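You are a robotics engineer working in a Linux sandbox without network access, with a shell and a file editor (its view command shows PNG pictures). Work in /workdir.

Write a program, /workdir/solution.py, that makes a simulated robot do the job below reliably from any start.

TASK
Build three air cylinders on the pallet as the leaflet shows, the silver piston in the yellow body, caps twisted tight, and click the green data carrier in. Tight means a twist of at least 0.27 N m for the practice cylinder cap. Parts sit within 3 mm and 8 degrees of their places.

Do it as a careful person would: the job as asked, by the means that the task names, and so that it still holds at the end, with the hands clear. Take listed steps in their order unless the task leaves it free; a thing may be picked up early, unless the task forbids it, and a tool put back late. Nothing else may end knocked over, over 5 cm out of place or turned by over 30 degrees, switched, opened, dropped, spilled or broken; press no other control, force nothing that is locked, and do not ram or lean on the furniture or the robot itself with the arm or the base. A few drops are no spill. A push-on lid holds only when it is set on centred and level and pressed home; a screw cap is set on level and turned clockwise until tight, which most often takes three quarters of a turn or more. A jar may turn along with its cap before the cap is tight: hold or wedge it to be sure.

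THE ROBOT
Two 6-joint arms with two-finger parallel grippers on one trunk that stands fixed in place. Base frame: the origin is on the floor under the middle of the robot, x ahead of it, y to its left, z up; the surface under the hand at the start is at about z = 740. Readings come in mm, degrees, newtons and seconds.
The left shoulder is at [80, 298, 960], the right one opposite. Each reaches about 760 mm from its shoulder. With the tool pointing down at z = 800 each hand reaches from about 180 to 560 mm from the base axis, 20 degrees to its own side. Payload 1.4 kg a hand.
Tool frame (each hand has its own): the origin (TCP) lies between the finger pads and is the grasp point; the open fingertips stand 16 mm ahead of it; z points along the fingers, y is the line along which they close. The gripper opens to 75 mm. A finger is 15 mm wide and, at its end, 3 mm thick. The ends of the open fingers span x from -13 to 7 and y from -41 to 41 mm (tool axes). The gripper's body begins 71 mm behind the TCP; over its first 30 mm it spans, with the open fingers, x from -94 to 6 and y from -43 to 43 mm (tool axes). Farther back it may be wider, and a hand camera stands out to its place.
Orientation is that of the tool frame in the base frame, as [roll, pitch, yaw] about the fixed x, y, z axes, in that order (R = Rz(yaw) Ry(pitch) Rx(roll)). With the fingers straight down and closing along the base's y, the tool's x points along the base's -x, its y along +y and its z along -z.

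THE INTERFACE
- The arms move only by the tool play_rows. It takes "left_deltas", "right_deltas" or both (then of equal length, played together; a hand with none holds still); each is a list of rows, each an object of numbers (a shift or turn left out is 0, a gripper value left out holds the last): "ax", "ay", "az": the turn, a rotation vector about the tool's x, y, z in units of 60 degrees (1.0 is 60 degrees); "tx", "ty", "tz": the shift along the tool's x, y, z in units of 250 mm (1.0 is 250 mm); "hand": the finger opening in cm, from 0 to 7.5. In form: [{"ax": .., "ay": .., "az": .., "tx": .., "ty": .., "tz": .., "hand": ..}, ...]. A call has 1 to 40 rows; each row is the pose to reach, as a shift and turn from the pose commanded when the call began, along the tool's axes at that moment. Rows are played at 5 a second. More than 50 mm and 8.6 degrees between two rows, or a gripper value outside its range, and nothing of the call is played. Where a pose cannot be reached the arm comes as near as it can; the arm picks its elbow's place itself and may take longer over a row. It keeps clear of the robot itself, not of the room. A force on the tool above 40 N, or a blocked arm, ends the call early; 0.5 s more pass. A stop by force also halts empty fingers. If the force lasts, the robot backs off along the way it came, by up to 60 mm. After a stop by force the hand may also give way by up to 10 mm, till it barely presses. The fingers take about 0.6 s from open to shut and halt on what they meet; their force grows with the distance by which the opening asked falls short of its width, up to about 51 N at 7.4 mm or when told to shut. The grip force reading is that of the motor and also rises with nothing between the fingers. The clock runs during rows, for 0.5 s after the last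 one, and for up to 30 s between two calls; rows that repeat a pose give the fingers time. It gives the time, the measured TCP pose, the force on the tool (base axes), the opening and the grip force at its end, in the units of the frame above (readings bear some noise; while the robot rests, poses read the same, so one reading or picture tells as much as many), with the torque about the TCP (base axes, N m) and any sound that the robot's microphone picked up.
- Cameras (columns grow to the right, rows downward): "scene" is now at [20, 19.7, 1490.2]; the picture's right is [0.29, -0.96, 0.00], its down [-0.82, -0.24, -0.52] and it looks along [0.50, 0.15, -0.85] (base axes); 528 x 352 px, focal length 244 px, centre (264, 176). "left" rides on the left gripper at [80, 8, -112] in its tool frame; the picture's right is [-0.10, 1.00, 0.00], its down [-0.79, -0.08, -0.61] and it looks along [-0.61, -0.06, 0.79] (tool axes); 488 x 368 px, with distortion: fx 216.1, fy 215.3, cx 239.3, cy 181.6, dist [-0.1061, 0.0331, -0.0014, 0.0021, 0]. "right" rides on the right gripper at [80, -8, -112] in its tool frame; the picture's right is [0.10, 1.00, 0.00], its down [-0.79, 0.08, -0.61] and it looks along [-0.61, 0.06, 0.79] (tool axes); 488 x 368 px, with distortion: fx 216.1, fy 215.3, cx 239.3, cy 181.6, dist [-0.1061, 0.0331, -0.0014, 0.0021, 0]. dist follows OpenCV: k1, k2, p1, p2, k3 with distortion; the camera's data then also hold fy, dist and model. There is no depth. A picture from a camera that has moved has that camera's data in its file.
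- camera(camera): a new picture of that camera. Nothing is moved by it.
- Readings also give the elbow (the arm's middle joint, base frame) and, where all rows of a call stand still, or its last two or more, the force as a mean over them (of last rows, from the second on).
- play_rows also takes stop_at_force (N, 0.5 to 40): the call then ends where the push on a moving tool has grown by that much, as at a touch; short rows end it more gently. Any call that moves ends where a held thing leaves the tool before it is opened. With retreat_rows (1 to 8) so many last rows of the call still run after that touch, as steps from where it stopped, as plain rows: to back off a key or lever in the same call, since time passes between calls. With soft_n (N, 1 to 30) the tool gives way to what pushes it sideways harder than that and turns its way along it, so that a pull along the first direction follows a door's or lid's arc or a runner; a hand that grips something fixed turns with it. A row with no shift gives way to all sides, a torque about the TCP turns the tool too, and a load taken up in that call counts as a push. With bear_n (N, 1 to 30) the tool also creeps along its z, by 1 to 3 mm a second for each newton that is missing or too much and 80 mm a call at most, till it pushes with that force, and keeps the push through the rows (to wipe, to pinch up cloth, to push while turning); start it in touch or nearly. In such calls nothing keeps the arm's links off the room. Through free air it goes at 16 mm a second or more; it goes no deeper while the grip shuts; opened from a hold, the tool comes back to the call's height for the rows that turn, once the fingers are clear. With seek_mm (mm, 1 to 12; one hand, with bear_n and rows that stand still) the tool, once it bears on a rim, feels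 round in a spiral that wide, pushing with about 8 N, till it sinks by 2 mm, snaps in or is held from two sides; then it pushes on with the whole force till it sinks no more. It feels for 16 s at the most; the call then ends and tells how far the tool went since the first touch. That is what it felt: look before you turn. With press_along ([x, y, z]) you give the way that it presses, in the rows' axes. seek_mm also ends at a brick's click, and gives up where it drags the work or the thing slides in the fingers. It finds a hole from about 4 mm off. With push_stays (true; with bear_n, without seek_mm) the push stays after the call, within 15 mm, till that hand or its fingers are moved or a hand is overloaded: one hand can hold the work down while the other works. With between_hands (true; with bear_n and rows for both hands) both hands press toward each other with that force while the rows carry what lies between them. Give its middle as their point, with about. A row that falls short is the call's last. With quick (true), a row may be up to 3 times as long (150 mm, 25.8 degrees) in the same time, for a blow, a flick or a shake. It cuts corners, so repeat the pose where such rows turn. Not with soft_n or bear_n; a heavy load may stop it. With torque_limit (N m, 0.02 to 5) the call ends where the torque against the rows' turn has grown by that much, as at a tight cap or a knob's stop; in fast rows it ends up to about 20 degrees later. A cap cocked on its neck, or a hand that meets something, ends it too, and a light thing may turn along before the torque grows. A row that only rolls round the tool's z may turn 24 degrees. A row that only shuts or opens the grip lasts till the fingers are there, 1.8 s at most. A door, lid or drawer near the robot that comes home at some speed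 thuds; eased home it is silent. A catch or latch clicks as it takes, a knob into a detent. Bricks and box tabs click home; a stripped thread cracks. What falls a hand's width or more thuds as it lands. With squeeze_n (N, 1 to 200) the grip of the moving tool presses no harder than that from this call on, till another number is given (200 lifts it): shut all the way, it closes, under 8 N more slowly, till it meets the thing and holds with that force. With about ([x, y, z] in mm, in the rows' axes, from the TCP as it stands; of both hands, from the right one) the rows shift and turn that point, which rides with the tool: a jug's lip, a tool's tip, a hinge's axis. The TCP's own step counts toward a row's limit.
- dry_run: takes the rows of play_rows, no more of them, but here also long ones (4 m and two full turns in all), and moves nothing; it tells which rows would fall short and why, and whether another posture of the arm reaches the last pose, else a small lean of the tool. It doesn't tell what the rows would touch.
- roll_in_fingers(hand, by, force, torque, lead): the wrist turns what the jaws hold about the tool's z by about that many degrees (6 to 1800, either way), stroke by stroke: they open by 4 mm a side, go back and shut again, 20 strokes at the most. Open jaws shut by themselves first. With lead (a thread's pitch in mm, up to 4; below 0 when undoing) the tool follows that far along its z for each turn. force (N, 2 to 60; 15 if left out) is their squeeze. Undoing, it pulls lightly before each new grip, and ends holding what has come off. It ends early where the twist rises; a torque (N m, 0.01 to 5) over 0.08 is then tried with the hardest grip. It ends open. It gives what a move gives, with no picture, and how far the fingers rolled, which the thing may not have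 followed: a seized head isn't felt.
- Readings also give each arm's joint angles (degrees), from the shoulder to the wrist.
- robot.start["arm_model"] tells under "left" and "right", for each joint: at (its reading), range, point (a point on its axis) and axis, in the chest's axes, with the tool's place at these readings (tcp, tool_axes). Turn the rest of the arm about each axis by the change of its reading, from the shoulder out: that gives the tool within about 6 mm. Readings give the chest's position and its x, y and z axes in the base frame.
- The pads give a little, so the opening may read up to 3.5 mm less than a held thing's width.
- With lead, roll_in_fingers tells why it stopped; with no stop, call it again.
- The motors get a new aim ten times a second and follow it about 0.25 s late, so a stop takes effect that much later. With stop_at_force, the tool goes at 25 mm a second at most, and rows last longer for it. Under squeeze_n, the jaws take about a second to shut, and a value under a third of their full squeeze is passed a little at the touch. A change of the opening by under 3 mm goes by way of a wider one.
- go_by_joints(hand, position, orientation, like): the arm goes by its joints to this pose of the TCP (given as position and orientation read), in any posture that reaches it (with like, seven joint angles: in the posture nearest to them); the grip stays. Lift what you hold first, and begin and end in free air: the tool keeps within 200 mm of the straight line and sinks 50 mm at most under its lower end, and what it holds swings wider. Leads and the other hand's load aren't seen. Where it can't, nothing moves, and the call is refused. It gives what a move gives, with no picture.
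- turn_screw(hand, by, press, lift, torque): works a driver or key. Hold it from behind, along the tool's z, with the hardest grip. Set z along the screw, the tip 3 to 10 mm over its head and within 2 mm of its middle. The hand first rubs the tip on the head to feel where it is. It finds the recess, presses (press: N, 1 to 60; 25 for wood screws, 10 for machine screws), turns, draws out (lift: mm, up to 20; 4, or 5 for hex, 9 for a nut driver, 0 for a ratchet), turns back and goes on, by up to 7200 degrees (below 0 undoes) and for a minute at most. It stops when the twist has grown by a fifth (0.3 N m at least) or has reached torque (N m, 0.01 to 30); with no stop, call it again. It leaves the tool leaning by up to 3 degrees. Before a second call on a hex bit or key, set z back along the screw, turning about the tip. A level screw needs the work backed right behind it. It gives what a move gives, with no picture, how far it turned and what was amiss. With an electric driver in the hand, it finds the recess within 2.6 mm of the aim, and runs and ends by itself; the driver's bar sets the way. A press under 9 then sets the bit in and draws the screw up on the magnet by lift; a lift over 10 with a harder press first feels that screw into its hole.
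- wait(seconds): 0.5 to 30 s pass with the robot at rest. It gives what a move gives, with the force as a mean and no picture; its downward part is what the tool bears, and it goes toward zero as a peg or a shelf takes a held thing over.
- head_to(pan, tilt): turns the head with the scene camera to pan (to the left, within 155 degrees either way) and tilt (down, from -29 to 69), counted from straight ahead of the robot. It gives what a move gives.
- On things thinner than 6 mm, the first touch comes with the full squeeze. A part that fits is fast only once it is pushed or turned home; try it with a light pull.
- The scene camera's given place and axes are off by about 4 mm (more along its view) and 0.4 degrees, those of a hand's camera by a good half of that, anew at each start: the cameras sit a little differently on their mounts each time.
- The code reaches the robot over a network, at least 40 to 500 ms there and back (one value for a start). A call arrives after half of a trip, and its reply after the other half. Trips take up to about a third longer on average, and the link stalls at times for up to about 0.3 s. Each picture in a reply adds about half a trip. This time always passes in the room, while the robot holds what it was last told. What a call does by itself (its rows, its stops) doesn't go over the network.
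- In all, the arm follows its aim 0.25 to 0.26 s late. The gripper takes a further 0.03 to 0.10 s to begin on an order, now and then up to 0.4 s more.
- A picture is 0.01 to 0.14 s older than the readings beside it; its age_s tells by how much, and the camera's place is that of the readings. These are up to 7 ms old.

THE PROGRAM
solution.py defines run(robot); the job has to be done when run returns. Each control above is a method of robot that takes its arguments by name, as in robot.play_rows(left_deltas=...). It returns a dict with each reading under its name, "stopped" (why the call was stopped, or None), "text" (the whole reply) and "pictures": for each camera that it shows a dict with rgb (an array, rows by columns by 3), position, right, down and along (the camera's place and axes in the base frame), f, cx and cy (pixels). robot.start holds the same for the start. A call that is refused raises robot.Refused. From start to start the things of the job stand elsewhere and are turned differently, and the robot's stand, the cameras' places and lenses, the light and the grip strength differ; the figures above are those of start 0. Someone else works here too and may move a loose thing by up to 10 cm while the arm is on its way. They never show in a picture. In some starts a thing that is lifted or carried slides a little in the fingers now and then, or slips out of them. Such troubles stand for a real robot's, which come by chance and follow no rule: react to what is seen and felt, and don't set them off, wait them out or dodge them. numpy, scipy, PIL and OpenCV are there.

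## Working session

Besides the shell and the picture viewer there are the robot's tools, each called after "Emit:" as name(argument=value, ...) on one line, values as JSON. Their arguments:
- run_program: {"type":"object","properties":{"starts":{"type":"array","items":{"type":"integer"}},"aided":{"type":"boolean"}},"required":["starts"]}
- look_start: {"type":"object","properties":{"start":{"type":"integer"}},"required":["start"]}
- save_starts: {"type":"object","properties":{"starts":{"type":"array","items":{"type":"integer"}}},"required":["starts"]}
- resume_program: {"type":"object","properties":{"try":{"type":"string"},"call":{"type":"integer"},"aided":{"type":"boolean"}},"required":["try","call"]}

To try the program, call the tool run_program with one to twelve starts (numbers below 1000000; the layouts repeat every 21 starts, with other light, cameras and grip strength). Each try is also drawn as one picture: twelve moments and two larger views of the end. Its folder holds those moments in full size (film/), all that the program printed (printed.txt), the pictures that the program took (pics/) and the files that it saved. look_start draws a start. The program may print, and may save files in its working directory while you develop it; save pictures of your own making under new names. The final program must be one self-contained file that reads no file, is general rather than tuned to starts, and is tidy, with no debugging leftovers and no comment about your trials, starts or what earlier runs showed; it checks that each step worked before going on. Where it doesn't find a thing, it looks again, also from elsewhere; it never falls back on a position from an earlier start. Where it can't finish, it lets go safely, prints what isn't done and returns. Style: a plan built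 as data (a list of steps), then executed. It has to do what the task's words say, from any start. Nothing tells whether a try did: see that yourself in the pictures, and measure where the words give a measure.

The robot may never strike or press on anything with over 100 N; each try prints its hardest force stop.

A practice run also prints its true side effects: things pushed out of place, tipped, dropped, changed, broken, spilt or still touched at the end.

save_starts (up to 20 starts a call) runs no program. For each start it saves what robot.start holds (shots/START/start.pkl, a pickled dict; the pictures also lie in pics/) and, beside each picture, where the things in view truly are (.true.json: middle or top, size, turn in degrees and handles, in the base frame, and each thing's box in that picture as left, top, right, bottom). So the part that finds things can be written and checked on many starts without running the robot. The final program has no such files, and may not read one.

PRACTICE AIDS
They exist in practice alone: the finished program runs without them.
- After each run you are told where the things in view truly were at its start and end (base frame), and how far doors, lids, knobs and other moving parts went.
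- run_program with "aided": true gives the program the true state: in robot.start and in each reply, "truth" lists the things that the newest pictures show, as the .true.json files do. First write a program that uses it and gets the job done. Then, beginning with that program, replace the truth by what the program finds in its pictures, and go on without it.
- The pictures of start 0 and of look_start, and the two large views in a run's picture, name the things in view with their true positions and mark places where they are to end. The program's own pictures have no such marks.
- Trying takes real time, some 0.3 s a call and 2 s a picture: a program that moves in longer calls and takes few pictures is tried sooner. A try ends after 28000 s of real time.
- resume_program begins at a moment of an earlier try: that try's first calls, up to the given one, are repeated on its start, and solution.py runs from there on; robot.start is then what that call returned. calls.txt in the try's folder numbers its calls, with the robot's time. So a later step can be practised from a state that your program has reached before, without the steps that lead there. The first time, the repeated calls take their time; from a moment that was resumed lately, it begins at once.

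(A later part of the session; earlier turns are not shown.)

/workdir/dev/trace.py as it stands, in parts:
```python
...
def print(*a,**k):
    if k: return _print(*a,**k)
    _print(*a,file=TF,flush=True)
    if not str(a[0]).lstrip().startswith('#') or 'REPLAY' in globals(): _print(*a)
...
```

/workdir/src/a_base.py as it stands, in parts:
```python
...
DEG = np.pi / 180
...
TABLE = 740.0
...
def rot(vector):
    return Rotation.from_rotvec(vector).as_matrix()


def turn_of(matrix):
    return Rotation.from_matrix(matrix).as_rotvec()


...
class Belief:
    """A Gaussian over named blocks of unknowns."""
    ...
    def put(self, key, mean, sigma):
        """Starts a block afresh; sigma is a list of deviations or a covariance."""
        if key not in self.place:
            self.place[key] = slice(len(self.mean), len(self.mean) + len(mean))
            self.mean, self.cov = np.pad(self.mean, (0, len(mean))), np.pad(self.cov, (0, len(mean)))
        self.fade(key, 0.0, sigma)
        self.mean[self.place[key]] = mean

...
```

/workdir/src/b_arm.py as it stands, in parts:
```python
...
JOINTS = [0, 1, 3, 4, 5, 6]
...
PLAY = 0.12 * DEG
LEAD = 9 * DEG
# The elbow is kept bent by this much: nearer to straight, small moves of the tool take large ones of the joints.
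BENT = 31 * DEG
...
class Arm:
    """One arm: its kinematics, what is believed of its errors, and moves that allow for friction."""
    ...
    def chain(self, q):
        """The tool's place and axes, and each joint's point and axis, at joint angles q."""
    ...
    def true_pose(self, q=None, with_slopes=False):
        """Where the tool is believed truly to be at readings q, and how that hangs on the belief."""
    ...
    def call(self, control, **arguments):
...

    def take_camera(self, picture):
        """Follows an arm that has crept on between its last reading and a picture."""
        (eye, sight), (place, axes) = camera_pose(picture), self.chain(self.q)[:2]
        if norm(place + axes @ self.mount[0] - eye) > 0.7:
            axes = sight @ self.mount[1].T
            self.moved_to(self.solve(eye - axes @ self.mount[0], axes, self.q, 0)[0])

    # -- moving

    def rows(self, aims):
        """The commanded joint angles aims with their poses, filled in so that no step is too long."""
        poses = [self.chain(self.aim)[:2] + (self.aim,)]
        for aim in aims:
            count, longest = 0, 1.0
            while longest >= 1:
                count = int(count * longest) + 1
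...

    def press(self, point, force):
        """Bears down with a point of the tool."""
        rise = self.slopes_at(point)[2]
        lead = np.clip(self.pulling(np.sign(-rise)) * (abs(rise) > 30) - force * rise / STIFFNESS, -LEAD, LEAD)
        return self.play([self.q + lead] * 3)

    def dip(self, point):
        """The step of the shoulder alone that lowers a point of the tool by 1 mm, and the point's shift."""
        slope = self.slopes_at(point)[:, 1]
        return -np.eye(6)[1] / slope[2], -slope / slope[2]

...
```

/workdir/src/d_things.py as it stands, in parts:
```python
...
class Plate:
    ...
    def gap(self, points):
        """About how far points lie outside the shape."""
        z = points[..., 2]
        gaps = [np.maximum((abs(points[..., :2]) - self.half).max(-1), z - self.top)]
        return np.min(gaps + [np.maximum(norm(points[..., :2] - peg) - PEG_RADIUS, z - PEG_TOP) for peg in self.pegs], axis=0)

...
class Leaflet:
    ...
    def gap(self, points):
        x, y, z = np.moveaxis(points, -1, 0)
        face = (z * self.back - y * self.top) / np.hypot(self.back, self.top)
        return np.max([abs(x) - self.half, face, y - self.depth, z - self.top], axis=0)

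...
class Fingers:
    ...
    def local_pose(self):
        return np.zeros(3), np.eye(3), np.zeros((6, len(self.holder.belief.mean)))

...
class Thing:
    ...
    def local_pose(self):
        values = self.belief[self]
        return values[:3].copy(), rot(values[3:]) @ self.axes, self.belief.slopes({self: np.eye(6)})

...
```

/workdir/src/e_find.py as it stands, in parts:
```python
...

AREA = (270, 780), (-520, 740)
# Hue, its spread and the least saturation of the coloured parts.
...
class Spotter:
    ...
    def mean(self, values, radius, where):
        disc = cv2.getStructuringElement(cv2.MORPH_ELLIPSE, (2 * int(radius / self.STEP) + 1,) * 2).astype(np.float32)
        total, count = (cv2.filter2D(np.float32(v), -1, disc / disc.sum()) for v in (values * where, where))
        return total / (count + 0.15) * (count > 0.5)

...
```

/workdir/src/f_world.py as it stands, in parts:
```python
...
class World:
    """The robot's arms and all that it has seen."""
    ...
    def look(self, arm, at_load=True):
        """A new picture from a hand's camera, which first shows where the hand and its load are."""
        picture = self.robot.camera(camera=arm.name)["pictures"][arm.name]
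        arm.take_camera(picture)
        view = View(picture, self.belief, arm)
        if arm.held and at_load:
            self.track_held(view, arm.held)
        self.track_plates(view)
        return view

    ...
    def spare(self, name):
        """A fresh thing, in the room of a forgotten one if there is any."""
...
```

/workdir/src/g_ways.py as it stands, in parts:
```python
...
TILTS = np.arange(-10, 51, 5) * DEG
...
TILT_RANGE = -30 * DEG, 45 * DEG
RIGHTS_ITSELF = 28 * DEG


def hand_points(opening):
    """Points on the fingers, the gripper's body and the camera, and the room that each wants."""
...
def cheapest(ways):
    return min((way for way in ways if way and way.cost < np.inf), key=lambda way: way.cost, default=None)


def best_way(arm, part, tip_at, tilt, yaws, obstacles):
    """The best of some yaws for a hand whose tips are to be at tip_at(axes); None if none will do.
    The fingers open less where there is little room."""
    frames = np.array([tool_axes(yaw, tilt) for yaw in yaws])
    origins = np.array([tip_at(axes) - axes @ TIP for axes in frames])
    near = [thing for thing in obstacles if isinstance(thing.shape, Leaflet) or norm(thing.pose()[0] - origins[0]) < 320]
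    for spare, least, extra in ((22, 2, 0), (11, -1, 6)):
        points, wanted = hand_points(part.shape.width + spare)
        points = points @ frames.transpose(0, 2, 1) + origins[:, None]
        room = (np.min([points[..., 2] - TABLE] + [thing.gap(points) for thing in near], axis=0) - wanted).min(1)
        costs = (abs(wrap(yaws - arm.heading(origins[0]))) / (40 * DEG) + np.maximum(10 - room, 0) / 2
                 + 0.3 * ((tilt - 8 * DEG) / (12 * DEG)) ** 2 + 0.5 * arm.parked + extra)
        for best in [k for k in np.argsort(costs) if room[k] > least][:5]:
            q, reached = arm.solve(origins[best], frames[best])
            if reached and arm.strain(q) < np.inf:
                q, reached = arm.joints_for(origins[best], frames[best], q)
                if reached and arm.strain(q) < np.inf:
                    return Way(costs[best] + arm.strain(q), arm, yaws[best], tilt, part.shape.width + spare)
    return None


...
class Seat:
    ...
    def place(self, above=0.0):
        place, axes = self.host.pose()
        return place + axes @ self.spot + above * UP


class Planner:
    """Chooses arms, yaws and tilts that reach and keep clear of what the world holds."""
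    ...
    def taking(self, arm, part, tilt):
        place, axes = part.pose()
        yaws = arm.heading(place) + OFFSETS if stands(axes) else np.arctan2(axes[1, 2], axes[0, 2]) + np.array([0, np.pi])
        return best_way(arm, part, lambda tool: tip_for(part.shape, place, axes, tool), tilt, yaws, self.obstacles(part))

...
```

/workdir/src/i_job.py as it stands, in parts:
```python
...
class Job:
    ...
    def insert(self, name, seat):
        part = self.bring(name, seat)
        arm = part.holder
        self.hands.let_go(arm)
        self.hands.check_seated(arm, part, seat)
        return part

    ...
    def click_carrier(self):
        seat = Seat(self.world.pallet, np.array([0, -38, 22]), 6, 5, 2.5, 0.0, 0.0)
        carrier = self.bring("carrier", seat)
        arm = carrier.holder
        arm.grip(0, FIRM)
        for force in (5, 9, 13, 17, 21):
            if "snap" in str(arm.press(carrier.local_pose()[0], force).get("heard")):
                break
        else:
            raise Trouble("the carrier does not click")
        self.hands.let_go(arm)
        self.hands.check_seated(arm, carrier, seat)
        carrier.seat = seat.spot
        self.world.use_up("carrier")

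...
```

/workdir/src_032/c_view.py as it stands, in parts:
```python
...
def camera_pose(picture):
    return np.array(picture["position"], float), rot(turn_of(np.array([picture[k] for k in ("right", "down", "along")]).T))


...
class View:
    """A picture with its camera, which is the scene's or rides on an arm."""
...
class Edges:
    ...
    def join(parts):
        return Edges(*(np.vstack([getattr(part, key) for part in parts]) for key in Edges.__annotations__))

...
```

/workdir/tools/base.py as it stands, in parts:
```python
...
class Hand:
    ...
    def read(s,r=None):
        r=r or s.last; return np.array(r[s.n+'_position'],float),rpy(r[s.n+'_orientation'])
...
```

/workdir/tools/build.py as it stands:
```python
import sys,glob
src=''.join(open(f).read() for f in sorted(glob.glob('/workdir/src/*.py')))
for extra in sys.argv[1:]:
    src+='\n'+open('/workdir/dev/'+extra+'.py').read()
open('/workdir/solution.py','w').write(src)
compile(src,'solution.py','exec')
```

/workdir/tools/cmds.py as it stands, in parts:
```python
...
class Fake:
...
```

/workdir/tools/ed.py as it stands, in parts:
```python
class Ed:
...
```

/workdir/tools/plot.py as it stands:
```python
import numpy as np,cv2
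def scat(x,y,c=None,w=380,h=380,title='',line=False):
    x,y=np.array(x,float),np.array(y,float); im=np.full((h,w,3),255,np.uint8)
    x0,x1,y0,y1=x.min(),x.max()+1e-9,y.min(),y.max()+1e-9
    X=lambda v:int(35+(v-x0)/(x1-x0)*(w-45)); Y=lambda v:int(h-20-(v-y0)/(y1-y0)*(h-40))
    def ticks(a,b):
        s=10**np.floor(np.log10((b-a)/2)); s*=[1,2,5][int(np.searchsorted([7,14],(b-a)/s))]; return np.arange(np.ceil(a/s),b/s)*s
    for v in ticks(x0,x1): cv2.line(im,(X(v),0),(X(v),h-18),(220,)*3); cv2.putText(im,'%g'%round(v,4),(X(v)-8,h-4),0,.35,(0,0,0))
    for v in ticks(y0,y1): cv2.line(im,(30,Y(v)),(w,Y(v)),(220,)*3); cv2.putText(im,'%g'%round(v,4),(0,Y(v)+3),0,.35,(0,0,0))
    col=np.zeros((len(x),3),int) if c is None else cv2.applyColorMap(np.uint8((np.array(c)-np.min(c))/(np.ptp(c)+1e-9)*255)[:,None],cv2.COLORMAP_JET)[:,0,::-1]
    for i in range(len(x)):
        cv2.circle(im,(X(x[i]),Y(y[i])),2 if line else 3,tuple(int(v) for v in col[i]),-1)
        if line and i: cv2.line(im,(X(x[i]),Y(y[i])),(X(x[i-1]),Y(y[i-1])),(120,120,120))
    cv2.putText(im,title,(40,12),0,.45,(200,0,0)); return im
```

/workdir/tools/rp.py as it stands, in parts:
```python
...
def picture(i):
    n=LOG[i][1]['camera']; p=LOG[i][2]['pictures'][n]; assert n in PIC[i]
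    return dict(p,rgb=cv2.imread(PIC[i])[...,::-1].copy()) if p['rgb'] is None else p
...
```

View /workdir/tmp/c2.png

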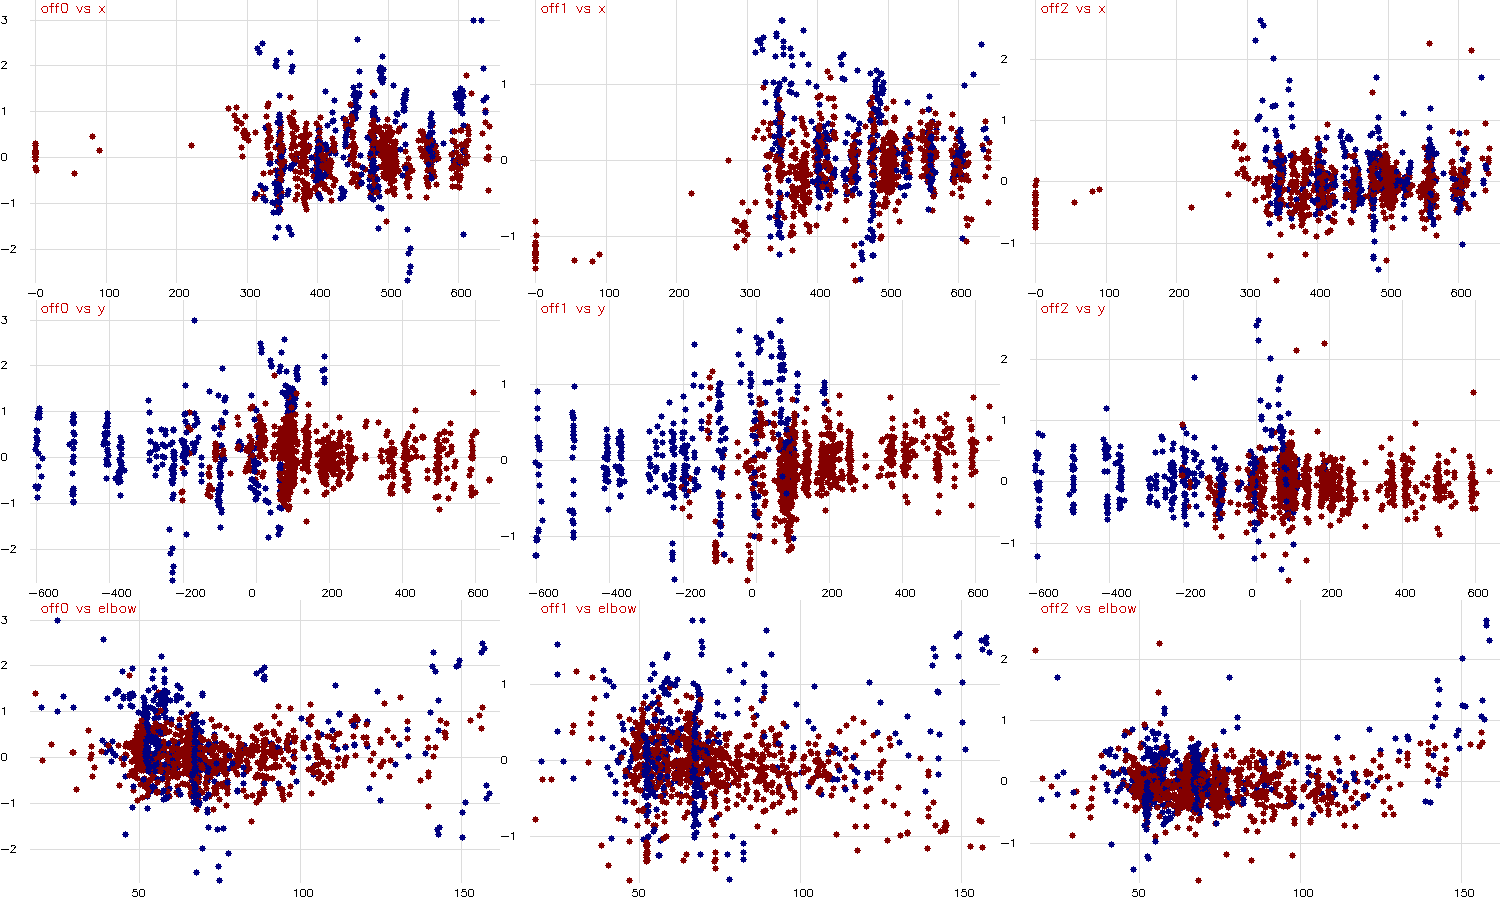

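```bash
cd /workdir; cat > tmp/c6.py <<'E'
import sys; sys.path.insert(0,'/workdir/tools'); from cmds import *
from plot import scat
np.set_printoptions(precision=2,suppress=True,linewidth=200)
def rfit(A,y):
    w=np.ones(len(y))
    for _ in range(10):
        x=np.linalg.lstsq(A*w[:,None],y*w,rcond=None)[0]; r=y-A@x; w=1/np.sqrt(1+(r/0.4)**2)
    return x,r
for run in sorted(glob.glob('/workdir/runs/032*')):
    L=pickle.load(open(run+'/log.pkl','rb')); B=Belief(); arms={h:Arm(Fake(L[0][2]),B,h) for h in ('left','right')}; D={h:[] for h in arms}
    for i,(n,k,r) in enumerate(L[1:],1):
        if isinstance(r,tuple): continue
        if n in('play_rows','go_by_joints'): last=r
        if n=='camera' and k['camera']!='scene':
            h=k['camera']; a=arms[h]; p=r['pictures'][h]; eye,sight=camera_pose(p)
            pl=np.array(last[h+'_position']); ax=Rotation.from_euler('xyz',last[h+'_orientation'],degrees=True).as_matrix()
            pj,aj=a.chain(np.array(last[h+'_joint angles'])[JOINTS]*DEG)[:2]
            D[h].append((eye,sight,pl,ax,pj,aj))
    for h,d in D.items():
        if len(d)<50: continue
        eye,sight,pl,ax,pj,aj=map(np.array,zip(*d)); I=np.tile(np.eye(3),(len(d),1,1)); o=run[-7:]+' '+h[0]+' n%d'%len(d)
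        rms=lambda r:1.48*np.median(abs(r))
        for name,P,A in (('tool',pl,ax),('joints',pj,aj)):
            y=(eye-P).ravel(); x,r=rfit(A.reshape(-1,3),y); o+=' | %s m %.2f'%(name,rms(r))
            x,r=rfit(np.concatenate([A,I],2).reshape(-1,6),y); o+=' m+b %.2f b %s'%(rms(r),x[3:])
        x,r=rfit(np.concatenate([aj,I],2).reshape(-1,6),(pl-pj).ravel()); o+=' | tool-joints %.2f %.2f'%(rms((pl-pj).ravel()),rms(r))
        print(o)
E
OPENBLAS_NUM_THREADS=1 python tmp/c6.py; cat src/c_view.py | sed -n 1,90p
```

```text
start69 l n68 | tool m 0.24 m+b 0.19 b [0.08 0.66 0.14] | joints m 0.28 m+b 0.23 b [0.31 0.64 0.34] | tool-joints 0.35 0.27
start69 r n94 | tool m 0.38 m+b 0.20 b [0.65 1.09 0.64] | joints m 0.47 m+b 0.25 b [0.82 1.15 0.76] | tool-joints 0.33 0.29
start70 l n99 | tool m 0.23 m+b 0.18 b [-0.43 -0.72  0.5 ] | joints m 0.28 m+b 0.26 b [-0.33 -0.68  0.74] | tool-joints 0.31 0.28
start72 l n56 | tool m 0.30 m+b 0.21 b [-0.73 -0.24  0.36] | joints m 0.29 m+b 0.23 b [-0.54 -0.14  0.34] | tool-joints 0.26 0.21
start73 l n180 | tool m 0.29 m+b 0.24 b [-0.12 -0.87  0.43] | joints m 0.33 m+b 0.27 b [-0.11 -0.66  0.69] | tool-joints 0.29 0.27
start73 r n50 | tool m 0.56 m+b 0.29 b [-1.18 -1.2   1.26] | joints m 0.66 m+b 0.29 b [-1.31 -0.98  1.25] | tool-joints 0.35 0.31
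start74 l n162 | tool m 0.27 m+b 0.17 b [-0.51  0.86  0.31] | joints m 0.29 m+b 0.22 b [-0.58  1.11  0.48] | tool-joints 0.31 0.27
start75 l n172 | tool m 0.28 m+b 0.19 b [ 0.18 -0.85  0.45] | joints m 0.34 m+b 0.24 b [ 0.21 -0.87  0.49] | tool-joints 0.30 0.26
start75 r n95 | tool m 0.35 m+b 0.16 b [-0.68 -1.38  0.95] | joints m 0.42 m+b 0.22 b [-0.66 -1.4   0.9 ] | tool-joints 0.26 0.24
start76 l n173 | tool m 0.23 m+b 0.18 b [-0.66 -0.48  0.25] | joints m 0.30 m+b 0.25 b [-0.7  -0.54  0.34] | tool-joints 0.31 0.29
start77 l n156 | tool m 0.29 m+b 0.19 b [0.78 0.38 0.24] | joints m 0.27 m+b 0.21 b [0.68 0.31 0.49] | tool-joints 0.27 0.25
start77 r n80 | tool m 0.41 m+b 0.18 b [ 1.76 -0.34  1.07] | joints m 0.46 m+b 0.23 b [ 1.58 -0.29  0.95] | tool-joints 0.32 0.27
start78 l n82 | tool m 0.25 m+b 0.23 b [0.49 0.82 0.19] | joints m 0.35 m+b 0.30 b [0.54 1.   0.4 ] | tool-joints 0.28 0.29
start78 r n83 | tool m 0.69 m+b 0.26 b [1.9  0.71 1.21] | joints m 0.65 m+b 0.31 b [1.89 1.   1.38] | tool-joints 0.31 0.28
start79 r n70 | tool m 0.34 m+b 0.20 b [1.19 0.14 0.45] | joints m 0.39 m+b 0.28 b [1.2  0.06 0.49] | tool-joints 0.29 0.28
# ---------------------------------------------------------------- pictures

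GREY = np.ones(3) / 3
EITHER = np.zeros(3)
FIT_DOUBT = np.r_[0.25, 0.25, 0.5, [0.2 * DEG] * 3]
# A finger as x, thickness and z in the tool's axes.
FINGER = np.array([(6, 0, 17), (-6, 0, 17), (6, 3, 17), (-6, 3, 17), (9, 4, -5), (-20, 4, -5), (11, 15, -40),
                   (-45, 15, -40), (12, 0, -66), (-62, 0, -62), (12, 22, -64), (-62, 22, -62)], float)


def camera_pose(picture):
    return np.array(picture["position"], float), rot(turn_of(np.array([picture[k] for k in ("right", "down", "along")]).T))


def sample(image, pixels):
    """The image's values at pixel places of any shape."""
    flat = pixels.reshape(-1, 2).astype(np.float32)
    flat = np.pad(flat, ((0, -len(flat) % 512), (0, 0))).reshape(-1, 512, 2)
    values = cv2.remap(image, flat, None, cv2.INTER_LINEAR, borderMode=cv2.BORDER_REPLICATE)
    return values.reshape((-1,) + image.shape[2:])[:pixels.size // 2].reshape(pixels.shape[:-1] + image.shape[2:])


class View:
    """A picture with its camera, which is the scene's or rides on an arm."""

    def __init__(self, picture, belief, arm=None):
        self.rgb, self.belief, self.arm = np.asarray(picture["rgb"]), belief, arm
        self.given = camera_pose(picture)
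        self.focal = np.array([picture["f"], picture.get("fy", picture["f"])])
        self.centre, self.dist = np.array([picture["cx"], picture["cy"]]), np.array(picture.get("dist", np.zeros(5)))
        self.hidden = np.ones(self.rgb.shape[:2], np.float32)
        self.hidden[3:-3, 3:-3] = 0
        if arm:
            self.hide_gripper()
        image = cv2.GaussianBlur(self.rgb.astype(np.float32), (0, 0), 0.7)
        self.image = image / np.float32(self.table_colour(image))
        self.slopes = {}

    def table_colour(self, image):
        """The commonest pale grey of the picture, which stands for white."""
        pixels = image[self.hidden == 0][::7]
        pixels = pixels[(pixels.min(1) > 0.7 * pixels.max(1)) & (pixels.mean(1) > 45)]
        return np.median(pixels, axis=0) if len(pixels) > 50 else np.full(3, 128.0)

    def hide_gripper(self):
        mask = np.zeros(self.hidden.shape, np.uint8)
        eye, sight, _ = self.pose(self.arm)
        for side in (1, -1):
            pixels = self.pixels((FINGER * [1, side, 1] + [0, side * self.arm.width / 2, 0] - eye) @ sight)
            cv2.fillConvexPoly(mask, cv2.convexHull(np.int32(pixels.round())), 1)
        cv2.fillConvexPoly(mask, np.int32([(88, 240), (402, 240), (350, 368), (135, 368)]), 1)
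        self.hidden = np.maximum(self.hidden, cv2.dilate(mask, np.ones((7, 7), np.uint8)))

    def pose(self, holder=None):
        """The camera's place, axes and their slopes: in the base frame, or in that of its own tool."""
        if self.arm is None:
            error = self.belief["scene"]
            return self.given[0] + error[:3], rot(error[3:]) @ self.given[1], self.belief.slopes({"scene": np.eye(6)})
        error, slopes = self.belief[self.arm.name, "mount"], self.belief.slopes({(self.arm.name, "mount"): np.eye(6)})
        eye, sight = self.arm.mount[0] + error[:3], rot(error[3:]) @ self.arm.mount[1]
        if holder is self.arm:
            return eye, sight, slopes
        place, axes, tool_slopes = self.arm.true_pose(with_slopes=True)
        return place + axes @ eye, axes @ sight, carried(tool_slopes, axes @ eye) + turned(axes, slopes)

    def pixels(self, points):
        """Where points given in the camera's axes fall in the picture."""
        depth = np.maximum(points[..., 2], 1)
        x, y = np.clip(points[..., 0] / depth, -2, 2), np.clip(points[..., 1] / depth, -2, 2)
        k1, k2, p1, p2, k3 = self.dist.tolist()
        r2 = x * x + y * y
        scale = 1 + r2 * (k1 + r2 * (k2 + r2 * k3))
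        return self.centre + self.focal * np.stack([x * scale + 2 * p1 * x * y + p2 * (r2 + 2 * x * x),
                                                    y * scale + p1 * (r2 + 2 * y * y) + 2 * p2 * x * y], -1)

    def project(self, points):
        eye, sight, _ = self.pose()
        return self.pixels((np.asarray(points, float) - eye) @ sight)

    def ray(self, pixel):
        """The direction in which a pixel looks."""
        point = np.r_[(pixel - self.centre) / self.focal, 1]
        for _ in range(8):
            point[:2] += (pixel - self.pixels(point)) / self.focal
        return self.pose()[1] @ unit(point)

    def relative(self, thing):
        """A thing's place and axes in the camera's axes, and their slopes."""
        own = thing.holder is not None and thing.holder is self.arm
        eye, sight, camera_slopes = self.pose(thing.holder if own else None)
```

```bash
cd /workdir; cat >> tmp/c6.py <<'E'
        x,r=rfit(np.concatenate([ax,I],2).reshape(-1,6),(eye-pl).ravel()); a=arms[h]
        M=np.array([turn_of((A.T@s)@a.mount[1].T) for A,s in zip(ax,sight)]); T=np.array([turn_of(s@(A@a.mount[1]).T) for A,s in zip(ax,sight)])
        x2,r2=rfit(np.concatenate([ax,I],2).reshape(-1,6),T.ravel()/DEG*4)
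        print('       m',x[:3],'start',a.mount[0],'turn m',x2[:3]/4,'b',x2[3:]/4,'res %.3f'%(rms(r2)/4),'sight',turn_of(a.mount[1])/DEG)
E
OPENBLAS_NUM_THREADS=1 python tmp/c6.py | grep -v joints
```

```text
       m [  79.54    7.72 -112.03] start [  79.34    8.36 -112.12] turn m [-0.01 -0.12 -0.11] b [-0.    0.07 -0.09] res 0.039 sight [-28.35 -31.31  91.87]
       m [  79.52   -7.86 -112.  ] start [  78.81   -6.67 -112.45] turn m [ 0.03 -0.09 -0.07] b [-0.01  0.07 -0.05] res 0.040 sight [-30.52 -27.67  81.21]
       m [  79.56    7.8  -111.73] start [  80.24    7.19 -112.36] turn m [-0.    0.08 -0.01] b [-0.02 -0.12  0.01] res 0.040 sight [-28.52 -31.45  91.74]
       m [  79.44    7.85 -111.82] start [  79.98    7.67 -112.24] turn m [ 0.01 -0.07  0.06] b [0.03 0.05 0.05] res 0.049 sight [-28.43 -31.3   91.7 ]
       m [  79.53    7.74 -111.78] start [  79.35    6.86 -112.28] turn m [ 0.02 -0.02 -0.15] b [-0.   -0.04 -0.12] res 0.045 sight [-28.44 -31.38  91.91]
       m [  79.66   -7.85 -111.68] start [  80.63   -9.03 -112.98] turn m [-0.  -0.  -0.1] b [ 0.01 -0.04 -0.09] res 0.057 sight [-30.54 -27.76  81.21]
       m [  79.49    7.68 -111.92] start [  79.99    8.52 -112.53] turn m [ 0.06 -0.06 -0.1 ] b [ 0.04  0.02 -0.12] res 0.038 sight [-28.43 -31.31  91.88]
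       m [  79.62    7.83 -111.79] start [  79.44    7.35 -112.21] turn m [-0.01 -0.04  0.06] b [ 0.   -0.01  0.05] res 0.042 sight [-28.42 -31.33  91.7 ]
       m [  79.58   -7.79 -111.85] start [  80.19   -9.11 -112.9 ] turn m [ 0.06 -0.05  0.02] b [ 0.01 -0.01  0.07] res 0.041 sight [-30.58 -27.65  81.11]
       m [  79.53    7.73 -111.95] start [  80.12    7.31 -111.98] turn m [-0.05 -0.03  0.02] b [-0.01  0.04 -0.02] res 0.041 sight [-28.41 -31.39  91.71]
       m [  79.49    7.81 -111.99] start [  78.67    8.05 -112.63] turn m [ 0.01 -0.08  0.05] b [0.03 0.06 0.07] res 0.042 sight [-28.41 -31.29  91.74]
       m [  79.52   -7.67 -111.78] start [  77.63   -7.92 -113.04] turn m [-0.   -0.08  0.04] b [0.02 0.04 0.07] res 0.035 sight [-30.51 -27.63  81.09]
       m [  79.59    7.72 -112.1 ] start [  79.25    8.73 -112.1 ] turn m [-0.02  0.04 -0.07] b [-0.04 -0.01 -0.08] res 0.042 sight [-28.46 -31.42  91.81]
       m [  79.7    -7.47 -111.73] start [  77.85   -6.82 -113.27] turn m [-0.08  0.1  -0.02] b [-0.02 -0.1   0.01] res 0.059 sight [-30.51 -27.83  81.15]
       m [  79.49   -7.84 -112.11] start [  78.48   -7.77 -112.77] turn m [ 0.06 -0.08 -0.09] b [ 0.01  0.05 -0.05] res 0.041 sight [-30.57 -27.66  81.21]
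```

```bash
cd /workdir; cat > tmp/c7.py <<'E'
import sys,pickle,glob
exec(''.join(open(f).read() for f in sorted(glob.glob('/workdir/src/*.py'))))
np.set_printoptions(precision=2,suppress=True,linewidth=200)
class Fake:
    def __init__(s,st): s.start=st
E={'left':[],'right':[]}
for f in sorted(glob.glob('/workdir/shots/*/start.pkl'))[:24]:
    w=World(Fake(pickle.load(open(f,'rb'))))
    for a in w.arms:
        e=w.belief[a.name,'mount']; at=w.belief.place[a.name,'mount']
        E[a.name].append(np.r_[a.mount[0],a.mount[0]+e[:3],turn_of(rot(e[3:])@a.mount[1])/DEG,np.sqrt(np.diag(w.belief.cov)[at])[:3]])
for h,e in E.items():
    e=np.array(e); print(h,len(e),'mean',e.mean(0),'\n sd',e.std(0),'corr',[round(np.corrcoef(e[:,k],e[:,3+k])[0,1],2) for k in range(3)])
E
OPENBLAS_NUM_THREADS=1 python tmp/c7.py
```

```text
left 21 mean [  79.74    7.73 -112.18   79.77    7.94 -112.56  -28.49  -31.28   91.86    0.52    0.64    0.73] 
 sd [0.45 0.57 0.16 2.18 1.2  2.05 0.09 0.07 0.06 0.   0.   0.02] corr [np.float64(-0.01), np.float64(0.06), np.float64(0.21)]
right 21 mean [  79.79   -7.62 -112.83   79.93   -7.21 -112.93  -30.55  -27.68   81.09    0.52    0.64    0.73] 
 sd [1.05 1.17 0.18 1.85 1.31 2.09 0.09 0.08 0.06 0.   0.   0.02] corr [np.float64(-0.23), np.float64(-0.15), np.float64(-0.06)]
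```

```bash
cd /workdir; cat tools/ed.py; cat > tmp/ed1.py <<'E'
import sys; sys.path.insert(0,'/workdir/tools'); from ed import Ed
b=Ed('b_')
s=open('/workdir/src/b_arm.py').read()
def cut(s,a,z,new=''):
    i=s.index(a); j=s.index(z,i); return s[:i]+new+s[j:]
s=cut(s,'    def take_camera(','    # -- moving','''    def picture(self):
        """A picture from the hand's camera, once the arm has come to rest and has been read."""
        self.call("wait", seconds=0.5)
        return self.robot.camera(camera=self.name)["pictures"][self.name]

''')
s=cut(s,'    def press(','    def dip(','''    def seek(self, force):
        """Bears straight down and feels round for a hole. Returns what was heard."""
        reply = self.call("play_rows", **{self.name + "_deltas": [{"tx": 0}] * 3}, bear_n=force, seek_mm=4,
                          press_along=(-self.true_pose()[1][2]).tolist())
        self.aim, self.adrift = self.q, True
        return str(reply.get("heard"))

''')
s=s.replace('LEAD = 9 * DEG\n','')
open('/workdir/src/b_arm.py','w').write(s)
def rep(f,a,b):
    s=open('/workdir/src/'+f).read(); assert s.count(a)==1,(f,a,s.count(a)); open('/workdir/src/'+f,'w').write(s.replace(a,b))
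rep('f_world.py','''        picture = self.robot.camera(camera=arm.name)["pictures"][arm.name]
        arm.take_camera(picture)
        view = View(picture, self.belief, arm)
''','''        view = View(arm.picture(), self.belief, arm)
''')
rep('i_job.py','''        for force in (5, 9, 13, 17, 21):
            if "snap" in str(arm.press(carrier.local_pose()[0], force).get("heard")):
                break
        else:
            raise''','''        if not any("snap" in arm.seek(force) for force in (15, 21)):
            raise''')
rep('e_find.py','AREA = (270, 780)','AREA = (201, 780)')
rep('g_ways.py','''        room = (np.min([points[..., 2] - TABLE] + [thing.gap(points) for thing in near], axis=0) - wanted).min(1)
''','''        gaps = [points[..., 2] - TABLE, (points[..., ::2] - TRUNK).max(-1)] + [thing.gap(points) for thing in near]
        room = (np.min(gaps, axis=0) - wanted).min(1)
''')
rep('g_ways.py','RIGHTS_ITSELF = 28 * DEG\n','RIGHTS_ITSELF = 28 * DEG\n# How far the robot\'s trunk reaches ahead and up.\nTRUNK = 185, 865\n')
E
python tmp/ed1.py; grep -n "LEAD\|press(" src/*.py dev/trace.py; cat > tmp/c8.py <<'E'
import sys,pickle,glob
exec(''.join(open(f).read() for f in sorted(glob.glob('/workdir/src/*.py'))))
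class Fake:
    def __init__(s,st): s.start=st
w=World(Fake(pickle.load(open('/workdir/shots/0/start.pkl','rb')))); P=Planner(w)
p=w.spare('carrier')
for x in (210,230,250,280):
  for y in (-200,0,100,300):
    p.put(np.array([x,y,740.]),np.eye(3),[1]*6)
    ws=[wy for a in w.arms for t in TILTS if (wy:=P.taking(a,p,t))]; c=cheapest(ws)
    print(x,y,len(ws),c and (c.arm.name,round(c.yaw/DEG),round(c.tilt/DEG),round(c.cost,1)))
E
OPENBLAS_NUM_THREADS=1 python tmp/c8.py
```

```text
class Ed:
    def __init__(s,name):
        import glob; s.p=glob.glob('/workdir/src/'+name+'*')[0] if '/' not in name else name; s.s=open(s.p).read()
    def rep(s,a,b,n=1):
        assert s.s.count(a)>=1,('missing',a); assert n==0 or s.s.count(a)==n,('count',s.s.count(a),a); s.s=s.s.replace(a,b); return s
    def between(s,a,b,new):
        i=s.s.index(a); j=s.s.index(b,i+1) if b else len(s.s); s.s=s.s[:i]+new+s.s[j:]; return s
    def save(s): open(s.p,'w').write(s.s)
src/b_arm.py:243:        with suppress(Trouble):
210 -200 4 ('right', 19, -10, np.float64(4.5))
210 0 6 ('right', 18, -10, np.float64(5.3))
210 100 6 ('left', -23, -10, np.float64(4.9))
210 300 2 ('left', 0, -10, np.float64(4.2))
230 -200 5 ('right', 0, -10, np.float64(2.7))
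230 0 12 ('right', 0, -10, np.float64(3.5))
230 100 11 ('left', -5, -10, np.float64(3.1))
230 300 4 ('left', 0, -10, np.float64(2.0))
250 -200 21 ('right', 88, 10, np.float64(1.5))
250 0 26 ('right', 88, 10, np.float64(0.7))
250 100 26 ('left', -91, 10, np.float64(1.1))
250 300 13 ('left', 0, -10, np.float64(1.3))
280 -200 21 ('right', 24, -10, np.float64(0.7))
280 0 26 ('left', -69, 0, np.float64(0.5))
280 100 25 ('right', 76, 10, np.float64(0.4))
280 300 16 ('left', 0, -10, np.float64(0.7))
```

```bash
cd /workdir; python tools/build.py trace; python -c "import ast;ast.parse(open('solution.py').read())"
```

```text
(no output)
```

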